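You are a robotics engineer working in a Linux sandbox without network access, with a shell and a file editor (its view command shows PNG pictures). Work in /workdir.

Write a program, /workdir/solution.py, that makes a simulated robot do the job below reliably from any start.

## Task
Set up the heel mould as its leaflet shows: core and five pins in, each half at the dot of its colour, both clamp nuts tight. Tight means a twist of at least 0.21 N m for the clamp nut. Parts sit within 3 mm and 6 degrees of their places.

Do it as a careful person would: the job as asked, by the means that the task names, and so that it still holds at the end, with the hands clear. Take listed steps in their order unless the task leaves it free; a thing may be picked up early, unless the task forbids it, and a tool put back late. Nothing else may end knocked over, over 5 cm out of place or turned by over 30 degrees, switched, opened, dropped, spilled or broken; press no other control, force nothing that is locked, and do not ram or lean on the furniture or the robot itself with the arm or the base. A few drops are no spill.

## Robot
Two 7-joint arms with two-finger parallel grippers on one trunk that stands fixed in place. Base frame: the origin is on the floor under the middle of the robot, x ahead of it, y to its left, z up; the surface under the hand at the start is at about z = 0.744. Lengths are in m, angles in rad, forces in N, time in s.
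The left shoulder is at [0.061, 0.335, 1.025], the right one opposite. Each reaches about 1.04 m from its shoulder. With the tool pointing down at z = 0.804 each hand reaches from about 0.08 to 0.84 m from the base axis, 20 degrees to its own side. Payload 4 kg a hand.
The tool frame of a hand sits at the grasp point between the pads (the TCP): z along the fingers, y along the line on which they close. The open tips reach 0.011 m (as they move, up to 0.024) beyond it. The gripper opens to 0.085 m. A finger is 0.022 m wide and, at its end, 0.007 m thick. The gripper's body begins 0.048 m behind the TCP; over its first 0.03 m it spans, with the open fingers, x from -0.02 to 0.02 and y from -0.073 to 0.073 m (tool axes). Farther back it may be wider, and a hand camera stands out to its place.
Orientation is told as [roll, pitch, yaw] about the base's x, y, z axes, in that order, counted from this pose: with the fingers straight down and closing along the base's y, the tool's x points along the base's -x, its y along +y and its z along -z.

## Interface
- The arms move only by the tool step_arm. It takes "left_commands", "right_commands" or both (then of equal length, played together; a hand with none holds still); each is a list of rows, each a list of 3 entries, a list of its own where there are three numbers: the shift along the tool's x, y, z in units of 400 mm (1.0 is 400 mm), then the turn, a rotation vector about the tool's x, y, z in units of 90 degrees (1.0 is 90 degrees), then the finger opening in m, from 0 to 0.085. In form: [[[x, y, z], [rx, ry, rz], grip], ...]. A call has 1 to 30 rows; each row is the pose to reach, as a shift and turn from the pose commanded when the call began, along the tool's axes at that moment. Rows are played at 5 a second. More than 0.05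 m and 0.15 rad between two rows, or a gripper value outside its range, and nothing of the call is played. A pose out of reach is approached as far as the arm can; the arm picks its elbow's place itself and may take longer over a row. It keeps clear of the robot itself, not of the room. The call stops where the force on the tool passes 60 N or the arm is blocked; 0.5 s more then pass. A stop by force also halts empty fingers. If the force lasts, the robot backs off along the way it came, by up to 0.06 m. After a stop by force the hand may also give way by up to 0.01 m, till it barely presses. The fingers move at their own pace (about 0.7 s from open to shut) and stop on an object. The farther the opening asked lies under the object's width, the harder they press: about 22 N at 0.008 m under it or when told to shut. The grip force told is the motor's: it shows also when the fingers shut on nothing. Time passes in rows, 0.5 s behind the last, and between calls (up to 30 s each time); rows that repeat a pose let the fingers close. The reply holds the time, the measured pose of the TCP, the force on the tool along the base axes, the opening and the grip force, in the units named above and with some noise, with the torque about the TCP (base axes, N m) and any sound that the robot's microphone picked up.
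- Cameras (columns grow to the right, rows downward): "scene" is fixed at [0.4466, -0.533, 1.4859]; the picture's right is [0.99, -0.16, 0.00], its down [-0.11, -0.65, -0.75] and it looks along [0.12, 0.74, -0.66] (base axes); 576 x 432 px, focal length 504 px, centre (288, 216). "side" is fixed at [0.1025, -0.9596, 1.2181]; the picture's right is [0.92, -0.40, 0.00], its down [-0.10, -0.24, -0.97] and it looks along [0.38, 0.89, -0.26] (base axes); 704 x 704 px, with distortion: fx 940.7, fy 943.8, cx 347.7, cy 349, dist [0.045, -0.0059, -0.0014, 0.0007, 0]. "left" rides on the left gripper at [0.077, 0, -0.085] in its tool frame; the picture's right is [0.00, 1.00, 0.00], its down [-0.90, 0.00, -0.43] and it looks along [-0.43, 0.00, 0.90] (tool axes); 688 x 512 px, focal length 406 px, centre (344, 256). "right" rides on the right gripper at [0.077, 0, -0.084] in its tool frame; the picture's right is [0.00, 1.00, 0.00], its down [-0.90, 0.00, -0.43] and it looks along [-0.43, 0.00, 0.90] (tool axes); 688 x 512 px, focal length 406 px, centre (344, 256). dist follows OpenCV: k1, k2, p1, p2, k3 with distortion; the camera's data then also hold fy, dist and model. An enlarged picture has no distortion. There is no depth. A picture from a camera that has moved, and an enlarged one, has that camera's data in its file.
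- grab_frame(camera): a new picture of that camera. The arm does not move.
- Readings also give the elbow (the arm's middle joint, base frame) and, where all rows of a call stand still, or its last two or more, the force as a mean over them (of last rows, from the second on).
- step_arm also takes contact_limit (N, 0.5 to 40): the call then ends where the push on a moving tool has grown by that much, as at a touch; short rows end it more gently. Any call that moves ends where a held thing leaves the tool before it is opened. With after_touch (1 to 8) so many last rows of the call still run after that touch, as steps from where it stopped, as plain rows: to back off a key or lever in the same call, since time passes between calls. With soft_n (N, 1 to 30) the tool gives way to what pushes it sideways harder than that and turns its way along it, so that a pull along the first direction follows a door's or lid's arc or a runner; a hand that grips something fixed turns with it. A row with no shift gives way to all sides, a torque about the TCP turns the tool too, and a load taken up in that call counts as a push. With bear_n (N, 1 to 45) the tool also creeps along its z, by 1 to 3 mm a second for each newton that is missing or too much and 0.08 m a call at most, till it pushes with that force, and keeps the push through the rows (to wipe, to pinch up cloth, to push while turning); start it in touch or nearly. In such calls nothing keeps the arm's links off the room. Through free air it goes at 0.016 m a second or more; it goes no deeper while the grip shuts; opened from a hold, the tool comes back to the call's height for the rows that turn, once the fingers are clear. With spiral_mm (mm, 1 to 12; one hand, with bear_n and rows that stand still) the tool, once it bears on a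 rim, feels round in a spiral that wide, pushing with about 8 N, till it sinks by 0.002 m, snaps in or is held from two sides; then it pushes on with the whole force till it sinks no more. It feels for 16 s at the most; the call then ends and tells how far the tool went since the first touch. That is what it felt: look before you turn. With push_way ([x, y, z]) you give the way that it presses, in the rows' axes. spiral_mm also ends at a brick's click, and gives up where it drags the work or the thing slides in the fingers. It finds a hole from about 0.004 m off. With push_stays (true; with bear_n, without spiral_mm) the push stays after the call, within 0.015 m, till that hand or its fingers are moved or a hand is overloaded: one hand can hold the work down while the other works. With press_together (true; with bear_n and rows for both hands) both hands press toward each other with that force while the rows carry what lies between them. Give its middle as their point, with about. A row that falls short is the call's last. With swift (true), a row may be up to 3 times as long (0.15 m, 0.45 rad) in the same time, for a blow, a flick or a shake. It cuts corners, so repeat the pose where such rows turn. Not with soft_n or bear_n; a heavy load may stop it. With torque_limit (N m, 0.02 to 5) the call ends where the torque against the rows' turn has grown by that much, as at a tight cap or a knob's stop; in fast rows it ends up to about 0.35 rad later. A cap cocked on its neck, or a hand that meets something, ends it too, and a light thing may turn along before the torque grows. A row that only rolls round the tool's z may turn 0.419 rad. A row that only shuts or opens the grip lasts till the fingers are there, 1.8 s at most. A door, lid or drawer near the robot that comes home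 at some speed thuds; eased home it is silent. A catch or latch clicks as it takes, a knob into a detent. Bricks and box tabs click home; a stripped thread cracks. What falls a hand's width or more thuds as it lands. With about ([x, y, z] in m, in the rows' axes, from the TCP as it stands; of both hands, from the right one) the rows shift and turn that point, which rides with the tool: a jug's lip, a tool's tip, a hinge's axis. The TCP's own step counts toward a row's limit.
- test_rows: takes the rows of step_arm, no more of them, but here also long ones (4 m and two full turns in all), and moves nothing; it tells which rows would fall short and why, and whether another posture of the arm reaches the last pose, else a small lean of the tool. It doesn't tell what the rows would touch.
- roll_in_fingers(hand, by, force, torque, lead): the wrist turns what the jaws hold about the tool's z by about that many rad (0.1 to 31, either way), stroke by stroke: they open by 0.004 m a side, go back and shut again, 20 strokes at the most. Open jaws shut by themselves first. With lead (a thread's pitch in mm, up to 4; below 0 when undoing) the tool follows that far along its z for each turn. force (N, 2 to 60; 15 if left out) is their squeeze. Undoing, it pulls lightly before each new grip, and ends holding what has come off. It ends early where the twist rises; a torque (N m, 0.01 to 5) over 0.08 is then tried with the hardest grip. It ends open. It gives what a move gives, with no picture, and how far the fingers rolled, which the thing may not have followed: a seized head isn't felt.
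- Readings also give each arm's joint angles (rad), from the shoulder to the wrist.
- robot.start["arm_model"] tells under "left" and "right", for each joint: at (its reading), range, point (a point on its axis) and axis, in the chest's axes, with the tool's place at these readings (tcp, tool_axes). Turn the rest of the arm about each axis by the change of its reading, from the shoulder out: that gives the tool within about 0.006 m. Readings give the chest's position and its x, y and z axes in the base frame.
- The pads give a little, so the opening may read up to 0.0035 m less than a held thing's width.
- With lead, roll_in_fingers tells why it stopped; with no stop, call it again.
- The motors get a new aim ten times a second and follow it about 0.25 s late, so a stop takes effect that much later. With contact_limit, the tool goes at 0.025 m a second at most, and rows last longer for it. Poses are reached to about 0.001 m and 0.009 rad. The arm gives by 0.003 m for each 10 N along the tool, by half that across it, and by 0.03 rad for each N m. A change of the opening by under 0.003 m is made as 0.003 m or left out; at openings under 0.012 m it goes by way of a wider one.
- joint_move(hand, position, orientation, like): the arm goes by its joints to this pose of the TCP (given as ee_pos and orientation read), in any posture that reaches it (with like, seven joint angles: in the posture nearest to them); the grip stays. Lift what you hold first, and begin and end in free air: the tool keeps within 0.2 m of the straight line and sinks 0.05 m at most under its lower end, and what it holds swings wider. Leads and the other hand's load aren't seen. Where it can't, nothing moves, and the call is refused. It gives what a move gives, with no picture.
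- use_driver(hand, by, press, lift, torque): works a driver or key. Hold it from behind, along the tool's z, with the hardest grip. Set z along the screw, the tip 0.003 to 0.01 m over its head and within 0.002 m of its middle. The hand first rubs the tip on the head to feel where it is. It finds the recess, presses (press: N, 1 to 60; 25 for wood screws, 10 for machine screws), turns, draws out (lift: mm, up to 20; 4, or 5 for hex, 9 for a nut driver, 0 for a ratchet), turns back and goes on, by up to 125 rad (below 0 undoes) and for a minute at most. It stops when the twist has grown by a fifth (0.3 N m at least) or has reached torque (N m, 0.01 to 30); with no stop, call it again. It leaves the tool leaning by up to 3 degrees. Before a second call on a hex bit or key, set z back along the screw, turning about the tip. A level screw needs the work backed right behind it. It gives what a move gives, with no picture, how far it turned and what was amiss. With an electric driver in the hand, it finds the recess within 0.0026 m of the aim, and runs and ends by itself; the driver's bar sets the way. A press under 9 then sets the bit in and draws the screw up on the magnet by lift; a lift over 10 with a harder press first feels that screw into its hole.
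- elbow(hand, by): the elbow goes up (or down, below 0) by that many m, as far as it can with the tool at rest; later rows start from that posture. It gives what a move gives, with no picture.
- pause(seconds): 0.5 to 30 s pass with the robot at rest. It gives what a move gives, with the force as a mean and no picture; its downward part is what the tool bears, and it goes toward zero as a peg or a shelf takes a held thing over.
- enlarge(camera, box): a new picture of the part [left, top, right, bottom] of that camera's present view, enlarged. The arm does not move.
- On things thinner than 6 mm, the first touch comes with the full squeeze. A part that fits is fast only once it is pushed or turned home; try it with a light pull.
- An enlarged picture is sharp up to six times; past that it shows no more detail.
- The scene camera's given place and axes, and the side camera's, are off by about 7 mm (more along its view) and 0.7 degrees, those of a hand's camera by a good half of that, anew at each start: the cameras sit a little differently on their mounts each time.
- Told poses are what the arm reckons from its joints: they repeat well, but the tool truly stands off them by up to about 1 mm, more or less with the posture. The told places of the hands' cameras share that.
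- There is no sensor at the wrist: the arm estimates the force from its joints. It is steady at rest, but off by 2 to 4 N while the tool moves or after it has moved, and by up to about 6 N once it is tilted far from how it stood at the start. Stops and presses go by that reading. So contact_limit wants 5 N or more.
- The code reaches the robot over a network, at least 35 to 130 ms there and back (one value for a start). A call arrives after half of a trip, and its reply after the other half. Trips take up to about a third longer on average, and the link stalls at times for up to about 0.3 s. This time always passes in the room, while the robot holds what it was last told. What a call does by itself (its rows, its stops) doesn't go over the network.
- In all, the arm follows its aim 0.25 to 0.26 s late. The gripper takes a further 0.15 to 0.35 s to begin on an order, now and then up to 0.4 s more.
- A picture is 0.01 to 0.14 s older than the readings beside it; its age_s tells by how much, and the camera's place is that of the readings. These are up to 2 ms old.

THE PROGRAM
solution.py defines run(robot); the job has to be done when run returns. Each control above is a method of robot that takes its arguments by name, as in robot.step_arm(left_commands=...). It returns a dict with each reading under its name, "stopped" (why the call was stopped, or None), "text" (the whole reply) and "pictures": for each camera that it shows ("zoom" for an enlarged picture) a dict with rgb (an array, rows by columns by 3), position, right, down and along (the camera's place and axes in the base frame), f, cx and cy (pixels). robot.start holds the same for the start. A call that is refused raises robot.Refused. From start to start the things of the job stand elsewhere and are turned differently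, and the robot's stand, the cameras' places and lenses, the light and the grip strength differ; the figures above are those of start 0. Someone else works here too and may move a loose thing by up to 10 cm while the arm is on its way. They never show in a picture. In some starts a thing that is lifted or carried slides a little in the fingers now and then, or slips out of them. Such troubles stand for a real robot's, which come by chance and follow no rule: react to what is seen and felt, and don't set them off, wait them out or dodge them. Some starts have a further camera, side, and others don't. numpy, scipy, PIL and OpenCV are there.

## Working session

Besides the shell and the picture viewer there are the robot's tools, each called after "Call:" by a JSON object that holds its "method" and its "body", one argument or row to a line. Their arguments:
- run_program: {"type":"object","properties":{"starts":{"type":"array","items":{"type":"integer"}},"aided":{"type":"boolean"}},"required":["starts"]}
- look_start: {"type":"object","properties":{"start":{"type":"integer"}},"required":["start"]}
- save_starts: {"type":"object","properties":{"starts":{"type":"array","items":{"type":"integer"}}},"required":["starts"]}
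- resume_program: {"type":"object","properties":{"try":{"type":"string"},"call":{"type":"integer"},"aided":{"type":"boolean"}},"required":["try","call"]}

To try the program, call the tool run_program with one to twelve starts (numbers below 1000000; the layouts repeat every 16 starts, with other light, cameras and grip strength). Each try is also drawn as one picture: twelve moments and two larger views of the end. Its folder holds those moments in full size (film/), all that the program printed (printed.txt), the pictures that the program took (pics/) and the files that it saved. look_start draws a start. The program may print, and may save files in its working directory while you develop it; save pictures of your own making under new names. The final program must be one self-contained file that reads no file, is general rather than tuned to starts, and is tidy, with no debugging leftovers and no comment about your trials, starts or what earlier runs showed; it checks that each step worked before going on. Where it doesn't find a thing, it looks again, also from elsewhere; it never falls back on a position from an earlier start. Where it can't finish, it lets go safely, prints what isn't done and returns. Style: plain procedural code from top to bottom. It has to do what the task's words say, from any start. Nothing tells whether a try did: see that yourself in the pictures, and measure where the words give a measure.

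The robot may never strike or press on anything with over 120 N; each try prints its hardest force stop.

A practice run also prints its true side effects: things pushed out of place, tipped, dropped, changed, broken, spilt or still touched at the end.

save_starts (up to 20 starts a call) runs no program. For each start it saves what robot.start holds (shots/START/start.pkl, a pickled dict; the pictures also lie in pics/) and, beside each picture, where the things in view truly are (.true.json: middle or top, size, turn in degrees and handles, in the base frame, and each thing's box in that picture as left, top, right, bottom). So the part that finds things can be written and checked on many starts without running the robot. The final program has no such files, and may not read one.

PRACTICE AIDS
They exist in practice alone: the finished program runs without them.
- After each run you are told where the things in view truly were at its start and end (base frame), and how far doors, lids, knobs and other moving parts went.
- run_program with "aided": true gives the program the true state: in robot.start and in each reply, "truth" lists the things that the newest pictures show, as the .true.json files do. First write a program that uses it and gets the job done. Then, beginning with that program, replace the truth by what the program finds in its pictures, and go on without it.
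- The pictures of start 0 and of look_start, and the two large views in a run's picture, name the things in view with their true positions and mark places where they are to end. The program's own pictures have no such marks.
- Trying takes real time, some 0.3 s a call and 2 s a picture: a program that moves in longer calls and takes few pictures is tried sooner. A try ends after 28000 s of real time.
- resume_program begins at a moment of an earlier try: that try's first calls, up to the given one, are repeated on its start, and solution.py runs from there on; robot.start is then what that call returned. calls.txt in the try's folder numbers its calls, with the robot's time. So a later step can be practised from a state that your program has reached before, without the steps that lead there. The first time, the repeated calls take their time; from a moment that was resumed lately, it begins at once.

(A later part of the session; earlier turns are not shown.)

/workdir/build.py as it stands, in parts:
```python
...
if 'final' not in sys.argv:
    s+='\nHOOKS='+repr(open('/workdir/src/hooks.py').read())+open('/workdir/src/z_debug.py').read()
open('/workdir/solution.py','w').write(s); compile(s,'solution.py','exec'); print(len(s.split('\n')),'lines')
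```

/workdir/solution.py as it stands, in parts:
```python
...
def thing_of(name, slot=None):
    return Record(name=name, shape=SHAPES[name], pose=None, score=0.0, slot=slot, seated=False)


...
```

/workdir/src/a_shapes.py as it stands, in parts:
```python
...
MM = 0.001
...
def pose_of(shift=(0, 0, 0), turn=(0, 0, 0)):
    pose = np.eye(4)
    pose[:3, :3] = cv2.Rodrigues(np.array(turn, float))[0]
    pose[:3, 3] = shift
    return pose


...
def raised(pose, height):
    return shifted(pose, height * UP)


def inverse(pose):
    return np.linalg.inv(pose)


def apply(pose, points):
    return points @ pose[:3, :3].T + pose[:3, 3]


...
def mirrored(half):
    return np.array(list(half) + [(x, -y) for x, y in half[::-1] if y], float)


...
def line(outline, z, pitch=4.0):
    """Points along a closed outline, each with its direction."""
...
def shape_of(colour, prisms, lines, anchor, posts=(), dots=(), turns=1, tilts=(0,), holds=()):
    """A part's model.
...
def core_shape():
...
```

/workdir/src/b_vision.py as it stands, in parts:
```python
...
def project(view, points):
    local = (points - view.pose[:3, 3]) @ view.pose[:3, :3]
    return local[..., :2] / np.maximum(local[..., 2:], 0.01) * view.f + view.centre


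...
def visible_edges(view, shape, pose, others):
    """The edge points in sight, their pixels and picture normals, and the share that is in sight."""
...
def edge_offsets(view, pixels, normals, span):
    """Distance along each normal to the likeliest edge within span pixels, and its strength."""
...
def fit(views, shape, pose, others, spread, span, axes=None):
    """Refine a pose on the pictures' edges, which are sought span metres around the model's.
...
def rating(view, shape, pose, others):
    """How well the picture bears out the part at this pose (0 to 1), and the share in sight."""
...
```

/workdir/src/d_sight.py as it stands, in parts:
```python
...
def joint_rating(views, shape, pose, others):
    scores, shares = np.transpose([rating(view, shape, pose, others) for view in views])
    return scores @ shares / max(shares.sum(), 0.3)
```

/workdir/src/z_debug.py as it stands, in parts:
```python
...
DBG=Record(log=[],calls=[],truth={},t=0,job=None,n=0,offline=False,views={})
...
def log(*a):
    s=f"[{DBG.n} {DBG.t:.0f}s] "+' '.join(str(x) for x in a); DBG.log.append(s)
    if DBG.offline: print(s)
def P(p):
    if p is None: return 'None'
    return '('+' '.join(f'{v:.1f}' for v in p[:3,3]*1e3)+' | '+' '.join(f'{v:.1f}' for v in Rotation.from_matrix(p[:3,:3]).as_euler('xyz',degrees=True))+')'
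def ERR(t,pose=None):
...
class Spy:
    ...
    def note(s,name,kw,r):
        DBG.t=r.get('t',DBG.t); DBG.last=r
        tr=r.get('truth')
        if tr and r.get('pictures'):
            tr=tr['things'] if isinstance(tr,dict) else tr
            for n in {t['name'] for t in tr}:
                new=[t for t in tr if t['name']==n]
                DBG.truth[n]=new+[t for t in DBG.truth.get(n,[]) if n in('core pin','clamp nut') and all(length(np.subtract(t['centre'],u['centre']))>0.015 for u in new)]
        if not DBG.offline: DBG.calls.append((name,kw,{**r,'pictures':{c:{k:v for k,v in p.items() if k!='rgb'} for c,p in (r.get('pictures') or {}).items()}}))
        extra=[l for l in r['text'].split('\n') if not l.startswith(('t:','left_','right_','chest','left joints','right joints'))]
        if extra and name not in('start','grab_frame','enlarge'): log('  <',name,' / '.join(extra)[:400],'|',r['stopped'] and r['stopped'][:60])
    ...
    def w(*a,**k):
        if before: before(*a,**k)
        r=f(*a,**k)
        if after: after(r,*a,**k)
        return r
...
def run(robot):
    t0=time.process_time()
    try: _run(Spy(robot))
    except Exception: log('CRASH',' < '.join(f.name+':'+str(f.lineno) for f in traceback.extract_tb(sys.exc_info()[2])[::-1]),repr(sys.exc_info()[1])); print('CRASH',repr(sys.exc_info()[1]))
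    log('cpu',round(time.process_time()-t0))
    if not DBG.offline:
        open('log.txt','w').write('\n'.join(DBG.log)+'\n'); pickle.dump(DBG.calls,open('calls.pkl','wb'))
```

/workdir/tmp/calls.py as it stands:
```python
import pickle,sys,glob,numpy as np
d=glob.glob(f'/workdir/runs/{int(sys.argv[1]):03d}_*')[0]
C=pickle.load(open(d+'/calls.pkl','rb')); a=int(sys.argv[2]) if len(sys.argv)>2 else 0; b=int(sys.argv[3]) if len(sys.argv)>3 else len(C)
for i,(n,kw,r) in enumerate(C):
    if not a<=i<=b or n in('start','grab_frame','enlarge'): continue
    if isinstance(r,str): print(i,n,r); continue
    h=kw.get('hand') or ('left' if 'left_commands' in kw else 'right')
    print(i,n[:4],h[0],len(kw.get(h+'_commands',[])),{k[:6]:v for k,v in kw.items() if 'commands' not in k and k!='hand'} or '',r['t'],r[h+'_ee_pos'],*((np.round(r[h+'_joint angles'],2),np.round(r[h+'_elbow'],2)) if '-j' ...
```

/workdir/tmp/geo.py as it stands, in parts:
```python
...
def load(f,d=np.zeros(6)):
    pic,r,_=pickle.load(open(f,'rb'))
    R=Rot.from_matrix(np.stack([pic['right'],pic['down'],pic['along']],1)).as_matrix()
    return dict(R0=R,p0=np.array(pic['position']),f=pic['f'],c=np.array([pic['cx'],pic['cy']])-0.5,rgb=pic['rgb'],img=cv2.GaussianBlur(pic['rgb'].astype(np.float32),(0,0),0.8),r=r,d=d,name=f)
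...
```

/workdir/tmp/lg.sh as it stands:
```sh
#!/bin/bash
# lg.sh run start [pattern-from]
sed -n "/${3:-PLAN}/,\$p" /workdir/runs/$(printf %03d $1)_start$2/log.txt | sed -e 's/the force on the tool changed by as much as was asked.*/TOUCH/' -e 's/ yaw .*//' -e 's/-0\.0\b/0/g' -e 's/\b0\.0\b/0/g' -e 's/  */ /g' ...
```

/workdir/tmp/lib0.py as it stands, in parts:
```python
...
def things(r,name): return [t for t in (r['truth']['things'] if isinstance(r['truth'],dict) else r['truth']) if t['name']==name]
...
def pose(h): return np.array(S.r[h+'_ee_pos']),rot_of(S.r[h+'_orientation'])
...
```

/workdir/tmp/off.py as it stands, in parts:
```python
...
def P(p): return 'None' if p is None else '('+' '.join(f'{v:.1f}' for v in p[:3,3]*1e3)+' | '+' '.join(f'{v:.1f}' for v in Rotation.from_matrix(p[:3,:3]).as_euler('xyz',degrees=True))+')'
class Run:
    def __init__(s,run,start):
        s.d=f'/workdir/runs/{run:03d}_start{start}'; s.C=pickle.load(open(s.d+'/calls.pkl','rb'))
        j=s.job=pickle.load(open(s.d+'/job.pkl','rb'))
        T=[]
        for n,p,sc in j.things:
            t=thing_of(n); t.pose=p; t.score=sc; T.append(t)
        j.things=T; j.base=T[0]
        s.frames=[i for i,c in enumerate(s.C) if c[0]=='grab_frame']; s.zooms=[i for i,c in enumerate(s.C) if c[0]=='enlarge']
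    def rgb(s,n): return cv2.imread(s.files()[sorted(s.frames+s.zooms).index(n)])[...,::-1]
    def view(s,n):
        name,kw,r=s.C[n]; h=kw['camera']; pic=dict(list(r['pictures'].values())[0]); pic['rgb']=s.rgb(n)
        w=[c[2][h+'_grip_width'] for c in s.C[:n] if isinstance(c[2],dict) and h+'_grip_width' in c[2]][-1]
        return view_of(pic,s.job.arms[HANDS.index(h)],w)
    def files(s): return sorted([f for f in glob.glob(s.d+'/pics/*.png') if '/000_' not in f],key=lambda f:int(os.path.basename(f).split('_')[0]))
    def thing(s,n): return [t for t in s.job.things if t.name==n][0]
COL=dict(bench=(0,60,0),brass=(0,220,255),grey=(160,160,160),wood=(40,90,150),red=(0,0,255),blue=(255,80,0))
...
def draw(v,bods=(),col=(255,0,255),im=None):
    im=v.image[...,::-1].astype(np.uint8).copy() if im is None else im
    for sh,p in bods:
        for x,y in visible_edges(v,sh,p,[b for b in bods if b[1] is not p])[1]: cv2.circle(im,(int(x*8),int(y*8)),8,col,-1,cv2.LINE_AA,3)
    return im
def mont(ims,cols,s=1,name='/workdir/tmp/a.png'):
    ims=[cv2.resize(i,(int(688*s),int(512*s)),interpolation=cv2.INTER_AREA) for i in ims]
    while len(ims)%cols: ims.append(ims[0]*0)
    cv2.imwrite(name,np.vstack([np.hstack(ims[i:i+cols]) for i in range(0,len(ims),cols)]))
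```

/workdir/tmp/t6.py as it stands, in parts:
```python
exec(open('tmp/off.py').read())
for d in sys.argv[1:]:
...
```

Call:
{"method": "run_program", "body": {
  "starts": [4],
  "aided": true
}}

```text
start 4: the program ran to its end; ended at 215 s after 133 calls; force stops 0; side effects: hm pin4 is still touched; picture: runs/010_start4/film.png
truly, at the start (base frame, m): pocket core middle [0.4, 0.11, 0.751], turned -23.0 degrees; core pin middle [0.692, 0.061, 0.758], turned -83.0 degrees; core pin middle [0.696, 0.029, 0.758], turned -83.0 degrees; core pin middle [0.7, -0.003, 0.758], turned -83.0 degrees; core pin middle [0.703, -0.034, 0.758], turned -83.0 degrees; core pin middle [0.707, -0.066, 0.758], turned -83.0 degrees; chase frame middle [0.588, -0.235, 0.745], turned 1.0 degrees; red dot mould half middle [0.494, 0.223, 0.751], turned -66.0 degrees; blue dot mould half middle [0.717, 0.18, 0.751], turned -116.0 degrees; top plate middle [0.568, 0.345, 0.745], turned -3.0 degrees; sprue bush middle [0.422, -0.015, 0.751], turned -46.0 degrees; clamp nut middle [0.37, -0.08, 0.747], turned -90.0 degrees; clamp nut middle [0.381, -0.211, 0.747], turned -91.0 degrees; red block heel middle [0.495, -0.432, 0.761], turned -79.0 degrees; gold trim plate middle [0.646, -0.364, 0.742], turned -76.0 degrees; bush stand middle [0.715, -0.125, 0.748], turned -91.0 degrees
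truly, at the end (base frame, m): pocket core middle [0.561, -0.011, 0.766], turned -93.0 degrees; core pin middle [0.692, 0.061, 0.758], turned -83.0 degrees; core pin middle [0.696, 0.029, 0.758], turned -83.0 degrees; core pin middle [0.7, -0.003, 0.758], turned -83.0 degrees; core pin middle [0.703, -0.034, 0.758], turned -83.0 degrees; core pin middle [0.578, 0.006, 0.781], turned -76.0 degrees; chase frame middle [0.588, -0.235, 0.745], turned 1.0 degrees; red dot mould half middle [0.494, 0.223, 0.751], turned -66.0 degrees; blue dot mould half middle [0.717, 0.18, 0.751], turned -116.0 degrees; top plate middle [0.568, 0.345, 0.745], turned -3.0 degrees; sprue bush middle [0.422, -0.015, 0.751], turned -46.0 degrees; clamp nut middle [0.37, -0.08, 0.747], turned -90.0 degrees; clamp nut middle [0.381, -0.211, 0.747], turned -91.0 degrees; core pin rack middle [0.7, -0.003, 0.746], turned -83.0 degrees; bush stand middle [0.715, -0.125, 0.748], turned -91.0 degrees; mould leaflet middle [0.885, -0.086, 0.871], turned -84.0 degrees
```

```bash
cd /workdir && tmp/lg.sh 10 4 | grep -v -E "picked|steered|again pin"
```

```text
[70 142s] PLAN core right final 0.5 (402.2 109.2 777.1 | 0 0 156.9) (561.3 -10.4 787.2 | 0 0 89.2)
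[74 154s] again core 0.75 (-0.6 0.2 0 | 0 0 -0.1) err [ 1.2 -0.1 0.8] tilt 0
[83 167s] load core 0.78 (-0.4 -0.9 0.6 | 0.6 0.2 -0.2) err [-0.1 -0.7 -0.3] tilt 0
[85 172s] < step_arm stopped in row 12 (right hand): TOUCH
[85 172s] lowered (3.0 -0.2 3.1 | -0.2 -0.2 0) [-1.0, -0.4, -0.3]
[90 174s] load core 0.34 (-0.6 -0.7 0.7 | 0.4 -6.8 -0.6) err [ 1. -0.6 -1.5] tilt 17
[93 179s] lowered (2.3 0.6 1.3 | -0.1 -0.2 -0.2) [-2.2, -4.5, 6.4]
[99 183s] inspect core 0.31 (1.1 -0.2 1.4 | -0.9 0.8 0.1) err [ 0.3 1.2 -4.2] tilt 20
[99 183s] PLAN pin right final 0.6 (707.4 -66.6 788.4 | 0 0 66.7) (579.2 6.6 800.9 | 0 0 74.2)
[110 197s] load pin 0.8 (0.7 -0.6 0.4 | -0.2 0.8 0) err [-0.2 -0.7 0.4] tilt 0
[115 203s] lowered (1.0 -1.5 5.7 | 0 -0.3 0.2) [-0.1, -0.5, 7.9]
[120 204s] load pin 0.92 (-0.8 -0.5 -1.4 | -0.3 0.2 0) err [ 0.6 -0.9 0.5] tilt 1
[125 210s] < step_arm stopped in row 5 (right hand): TOUCH
[125 210s] lowered (1.3 -0.7 7.0 | -0.3 0 0.2) [1.4, 0.2, 0.6]
[130 211s] load pin 0.77 (-0.5 0.2 -0.5 | -0.4 -1.3 0) err [1.2 0.8 2. ] tilt 1
[132 215s] < step_arm stopped in row 5 (right hand): TOUCH
[132 215s] lowered (-1.2 -0.6 7.7 | 0 0.1 0.1) [0, -0.6, 0.8]
[133 215s] TROUBLE the pin won't go in
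[133 215s] cpu 26
```

```bash
cd /workdir && export OMP_NUM_THREADS=1 OPENBLAS_NUM_THREADS=1 && python3 tmp/calls.py 10 75 94 | cut -c1-200; tmp/lg.sh 10 4 cal| grep -E "cal|steered" | head -4; cat > tmp/replay.py <<'EOF'
"""replay(run,start,upto): re-run that run's own solution.py against its recorded replies, until call `upto` is passed."""
import glob,pickle,os,sys,cv2,numpy as np
class Done(BaseException): pass
class Fake:
    class Refused(Exception): pass
    def __init__(s,d,upto):
        s.d=d; s.C=pickle.load(open(d+'/calls.pkl','rb')); s.i=0; s.upto=upto
        s.files=sorted([f for f in glob.glob(d+'/pics/*.png') if '/000_' not in f],key=lambda f:int(os.path.basename(f).split('_')[0]))
        s.start=s.C[0][2]
        for c,p in s.start['pictures'].items(): p['rgb']=cv2.imread(f'{d}/pics/000_{c}.png')[...,::-1]
    def __getattr__(s,name):
        def f(**kw):
            s.i+=1
            if s.i>s.upto or s.i>=len(s.C): raise Done
            n,k,r=s.C[s.i]
            if n!=name: print('diverged at',s.i); raise Done
            if isinstance(r,str): raise s.Refused(r)
            return {**r,'pictures':{c:{**p,'rgb':cv2.imread(s.files.pop(0))[...,::-1]} for c,p in r['pictures'].items()}}
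        return f
EOF
python3 - <<'EOF'
s=open('src/z_debug.py').read()
s=s.replace('''    if DBG.offline:
        DBG.views[DBG.n]=r
        for k in list(DBG.views)[:-6]: del DBG.views[k]
''','''    DBG.views[DBG.n]=([{k:v for k,v in vars(t).items() if k!='shape'} for t in job.things],[{**vars(a),'load':a.load and [t is a.load for t in job.things].index(True)} for a in job.arms],dict(DBG.truth))
''').replace("pickle.dump(DBG.calls,open('calls.pkl','wb'))","pickle.dump(DBG.calls,open('calls.pkl','wb')); pickle.dump(DBG.views,open('states.pkl','wb'))")
open('src/z_debug.py','w').write(s)
s=open('tmp/off.py').read()
s=s.replace("    def thing(s,n)",'''    def at(s,n):
        """job as it was at picture call n, with a robot that replays the pictures from n on"""
        T,A,s.truth=pickle.load(open(s.d+'/states.pkl','rb'))[n]; j=s.job
        j.things=[Record(**{**vars(thing_of(t['name'])),**t}) for t in T]; j.base=j.things[0]; j.rack=s.thing('pin rack')
        j.arms=[Record(**{**a,'load':a['load'] and j.things[a['load']]}) for a in A]
        seq=iter([k for k in sorted(s.frames+s.zooms) if k>=n])
        def nxt(**kw):
            k=next(seq); return {'pictures':{c:{**list(s.C[k][2]['pictures'].values())[0],'rgb':s.rgb(k)} for c in('zoom','left','right')}}
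        j.robot=Record(grab_frame=nxt,enlarge=nxt); return j
    def thing(s,n)''')
open('tmp/off.py','w').write(s)
EOF
rm tmp/replay.py; python3 -c "
exec(open('tmp/off.py').read())
r=Run(10,4); b=[(r.job.base.shape,r.job.base.pose)]; print([k for k in r.frames+r.zooms if 78<k<100])
mont([draw(r.view(n),b) for n in (80,81,83,88,90,97)],3,.8)"
```

```text
75 step r 15 {'contac': 10.0} 157.4 [0.4029, 0.1097, 0.7768] [0.0, 0.005, 2.735] F [-0.2, -1.3, -0.7] M [0.35, 0.0, 0.02] w 0.034 0.0 
76 step r 2  159.8 [0.4027, 0.1105, 0.7769] [0.0, 0.005, 2.735] F [0.3, -1.8, -0.3] M [0.33, 0.04, -0.02] w 0.0257 20.7 
77 step r 4  161.2 [0.4026, 0.1096, 0.8069] [0.0, 0.005, 2.733] F [-0.9, -1.7, -2.5] M [0.5, -0.24, -0.11] w 0.0257 20.7 
78 step l 5  162.8 [0.4549, 0.2488, 0.9959] [0.005, -0.339, -1.185] F [1.1, 1.5, 0.2] M [-0.18, 0.11, 0.05] w 0.0851 0.1 
79 step r 19  167.2 [0.5632, -0.0103, 0.8105] [0.002, 0.002, 1.559] F [0.4, -1.0, -1.8] M [0.29, -0.01, -0.08] w 0.0257 20.5 
84 step r 3 {'contac': 10.0} 169.1 [0.562, -0.0113, 0.8011] [0.015, 0.002, 1.554] F [-0.2, -1.5, -2.6] M [0.42, -0.02, -0.08] w 0.0257 20.7 
85 step r 12 {'contac': 10.0} 172.1 [0.5617, -0.0143, 0.7907] [0.014, 0.005, 1.55] F [-1.0, -0.4, -0.3] M [0.27, 0.01, 0.02] w 0.0257 20.4 STOP
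86 step r 4  173.6 [0.5617, -0.0115, 0.8078] [0.012, 0.007, 1.55] F [0.3, 0.6, -1.8] M [0.06, 0.06, -0.22] w 0.0257 20.6 
91 step r 2 {'contac': 10.0} 175.2 [0.5617, -0.0105, 0.8029] [0.011, 0.12, 1.539] F [-0.2, -0.8, -2.2] M [0.13, -0.12, -0.08] w 0.0257 20.9 
92 step r 1 {'contac': 10.0} 176.0 [0.5615, -0.0092, 0.8023] [0.019, 0.122, 1.541] F [-0.3, -0.6, -2.4] M [0.14, -0.14, -0.07] w 0.0257 20.6 
93 step r 12 {'contac': 10.0} 179.1 [0.5618, -0.0119, 0.7896] [0.017, 0.124, 1.54] F [-2.2, -4.5, 6.4] M [0.05, 0.09, 0.09] w 0.0257 20.6 
94 step r 2  181.3 [0.5618, -0.0119, 0.7896] [0.019, 0.122, 1.541] F [-0.5, -0.3, -0.7] M [0.14, -0.01, 0.07] w 0.0347 0.1 
[13 38s] cal left (561.1 -13.4 760.4 | 0 0 -90.7) (4.2 2.7 5.4 | 0.1 -0.3 -0.4)
[24 73s] cal right (561.4 -13.4 760.7 | 0 0 -90.9) (-0.3 -2.7 4.3 | 0.3 0 -0.2)
[84 169s] steered (-0.1 0.1 -1.0 | -0.3 0 0.2)
[92 176s] steered (-0.5 0.1 -0.5 | -0.2 -0.1 -0.1)
[81, 88, 80, 82, 83, 87, 89, 90, 96, 97, 98, 99]
```

View /workdir/tmp/a.png

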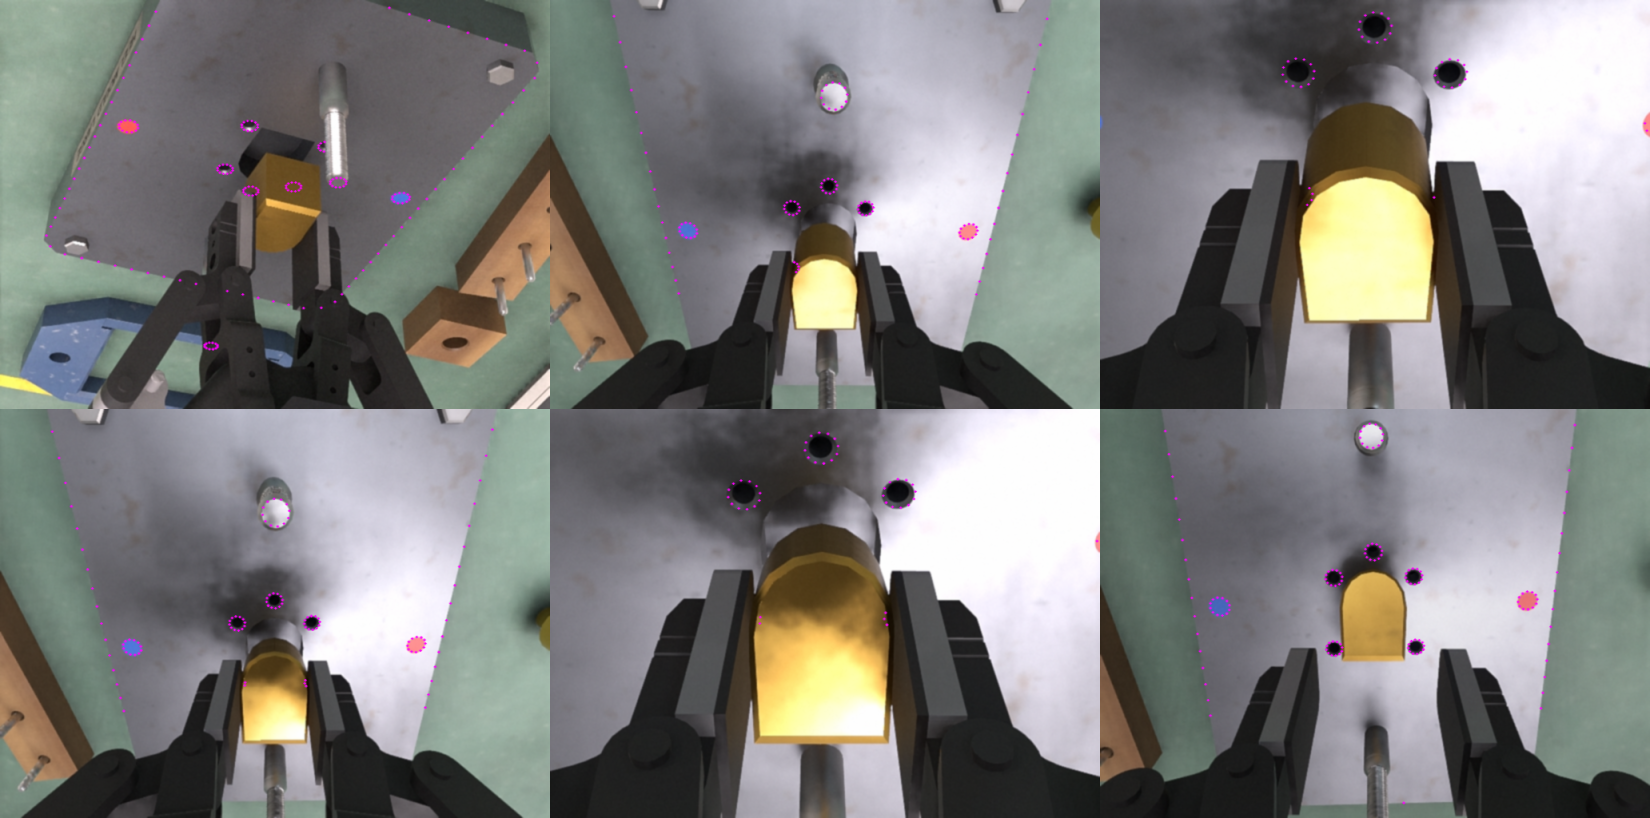

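```bash
cd /workdir && export OMP_NUM_THREADS=1 OPENBLAS_NUM_THREADS=1 && cat > tmp/t7.py <<'EOF'
exec(open('tmp/off.py').read())
ims=[]
for run,st,ns,z in((10,4,(80,81,82,83),.0115),(9,9,(67,68,69,70),.0115)):
    r=Run(run,st); B=r.job.base; V=[]
    for a,b in((ns[0],ns[2]),(ns[1],ns[3])):
        v=r.view(a); seen=fit([v],B.shape,B.pose,[],[.0007]*3+[.001]*3,.002); w=r.view(b); w.pose=B.pose@inverse(seen)@w.pose; V.append(w)
    H=[(v.fingers,v.tool) for v in V]
    for low in (0,.75,1.5):
        sh=core_shape(); sh.edges[abs(sh.edges[:,2]-.0015)<1e-5,2]=low*MM
        p=fit(V,sh,raised(B.pose,z),H,[.002]*3+[.02]*3,.0025); print(low,P(inverse(B.pose)@p),[np.round(rating(v,sh,p,H),2) for v in V])
    ims+=[draw(v,[(sh,p),(B.shape,B.pose)]) for v in V]
mont(ims,2,1.1)
EOF
python3 tmp/t7.py
```

```text
0 (-1.1 1.5 10.9 | -0.2 -1.0 0.5) [array([0.66, 0.75]), array([0.71, 0.68])]
0.75 (-1.2 1.6 10.8 | 0.2 -0.0 0.4) [array([0.66, 0.76]), array([0.69, 0.69])]
1.5 (-1.1 1.8 10.9 | 0.6 -0.0 0.5) [array([0.86, 0.74]), array([0.68, 0.68])]
0 (2.0 -1.1 12.0 | -0.3 -0.4 0.0) [array([0.72, 0.75]), array([0.71, 0.57])]
0.75 (2.0 -1.1 12.0 | -0.4 -0.4 -0.1) [array([0.8 , 0.74]), array([0.67, 0.57])]
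1.5 (1.7 -1.0 12.0 | -0.2 0.1 0.1) [array([0.85, 0.74]), array([0.87, 0.56])]
```

View /workdir/tmp/a.png

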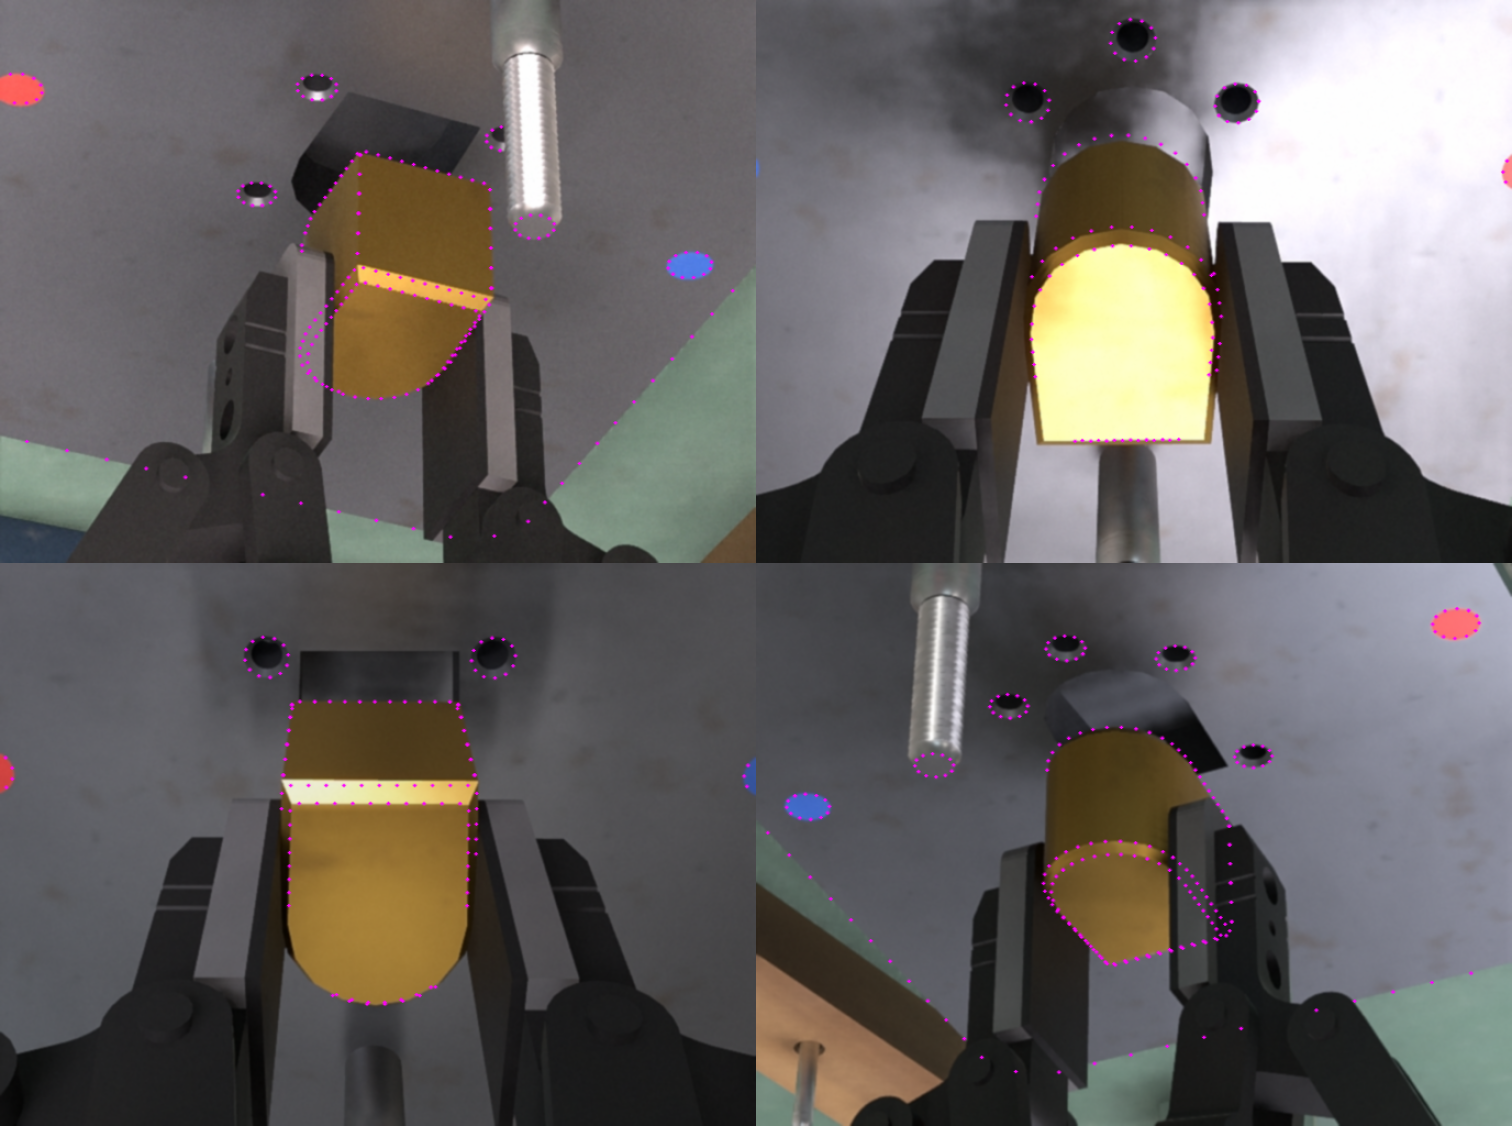

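```bash
cd /workdir && export OMP_NUM_THREADS=1 OPENBLAS_NUM_THREADS=1 && cat > tmp/t8.py <<'EOF'
exec(open('tmp/off.py').read())
from scipy.optimize import minimize
S=[]
def mk(q):
    xf,xt,w,sx,sy,lo,up,wf=q
    o=mirrored([(-20.9, wf), (-1.05, 12.7), (5.2, 11.75), (9.8, 9.05), (12.75, 4.85), (13.75, 0)])
    o=np.c_[xf+(o[:,0]+20.9)/34.65*(xt-xf),o[:,1]*w/12.7]; c=np.array([(xf+xt)/2,0]); f=(o-c)*(sx,sy)+c
    return shape_of("brass", [(o, lo, up), (f, 0, 26)],[line(f, 26, 2), line(o, up, 2), line(o, lo, 2)],((-3.5, 0, 15), "brass", 15), posts=[(xf, y, 0, 2, 24) for y in (-o[0,1], o[0,1])]),o,f
for run,st,ns,z in((10,4,(80,81,82,83),.0115),(9,9,(67,68,69,70),.0125),(9,9,(77,78,79,80),-.012)):
    r=Run(run,st); B=r.job.base; V=[]
    for a,b in((ns[0],ns[2]),(ns[1],ns[3])):
        v=r.view(a); seen=fit([v],B.shape,B.pose,[],[.0007]*3+[.001]*3,.002); w=r.view(b); w.pose=B.pose@inverse(seen)@w.pose; V.append(w)
    S.append([V,[(v.fingers,v.tool) for v in V],raised(B.pose,z),B.pose])
q=np.array([-20.9,13.75,12.7,.9,.9,2,24,11.8]); dq=np.array([.05,.05,.05,.003,.003,.05,.05,.05])
for it in range(6):
    sh=mk(q)[0]; obs=[]
    for s in S:
        s[2]=fit(s[0],sh,s[2],s[1],[.002]*3+[.02]*3,.002 if it==0 else .001)
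        for v in s[0]:
            pts,px,nm,_=visible_edges(v,sh,s[2],s[1]); off,stg=edge_offsets(v,px,nm,5)
            d,idx=cKDTree(apply(s[2],sh.edges[:,:3])).query(pts); k=(d<1e-6)&(stg>4)
            obs.append((v,[a is s for a in S].index(True),idx[k],(px+nm*off[:,None])[k],nm[k]))
    J=[(mk(q+dq*np.eye(8)[i]*.01)[0].edges[:,:3]-sh.edges[:,:3])*100 for i in range(8)]
    def res(x):
        E=sh.edges[:,:3]+np.tensordot(x[:8],J,1)
        return np.concatenate([((project(v,apply(S[i][2]@pose_of(x[8+6*i:11+6*i]*1e-3,x[11+6*i:14+6*i]*.01),E[idx]))-px)*nm).sum(1) for v,i,idx,px,nm in obs]+[x*.05,[(x[0]+x[1])*5]])
    x=least_squares(res,np.zeros(26),loss='cauchy').x; q=q+x[:8]*dq; print(q,np.median(abs(res(x))))
print([P(inverse(s[3])@s[2]) for s in S],[joint_rating(s[0],sh,s[2],s[1]) for s in S]); print(mk(q)[1][:6],mk(q)[2][:6])
EOF
python3 tmp/t8.py
```

```text
[-21.215  14.065  12.715   0.885   0.905   1.732  24.158  11.827] 0.4033778369251608
[-21.35   14.2    12.705   0.881   0.907   1.743  24.199  11.875] 0.3503004537118235
[-21.377  14.227  12.708   0.88    0.906   1.761  24.232  11.87 ] 0.3271587876379668
[-21.376  14.226  12.708   0.88    0.906   1.751  24.228  11.862] 0.3224353486882443
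[-21.373  14.223  12.709   0.88    0.906   1.751  24.228  11.862] 0.3244521012115798
[-21.365  14.215  12.711   0.881   0.906   1.752  24.223  11.866] 0.32400820220488874
['(-1.2 1.4 11.3 | -0.2 0.1 0.5)', '(1.8 -0.9 12.4 | -0.0 -0.0 0.0)', '(0.0 0.2 -12.0 | -0.3 0.2 -0.2)'] [np.float64(0.8174732121245559), np.float64(0.8821325062251673), np.float64(0.6956453621387482)]
[[-21.365  11.876]
 [ -0.982  12.711]
 [  5.436  11.761]
 [ 10.159   9.058]
 [ 13.188   4.854]
 [ 14.215   0.   ]] [[-19.24   10.759]
 [ -1.292  11.516]
 [  4.359  10.655]
 [  8.519   8.206]
 [ 11.186   4.398]
 [ 12.09    0.   ]]
```

```bash
cd /workdir && ls && wc -l src/*.py
```

```text
build.py
pics
runs
shots
solution.py
src
start0
tmp
  287 src/a_shapes.py
  305 src/b_vision.py
  224 src/c_motion.py
  154 src/d_sight.py
   89 src/e_plan.py
  191 src/f_job.py
   21 src/hooks.py
   68 src/z_debug.py
 1339 total
```

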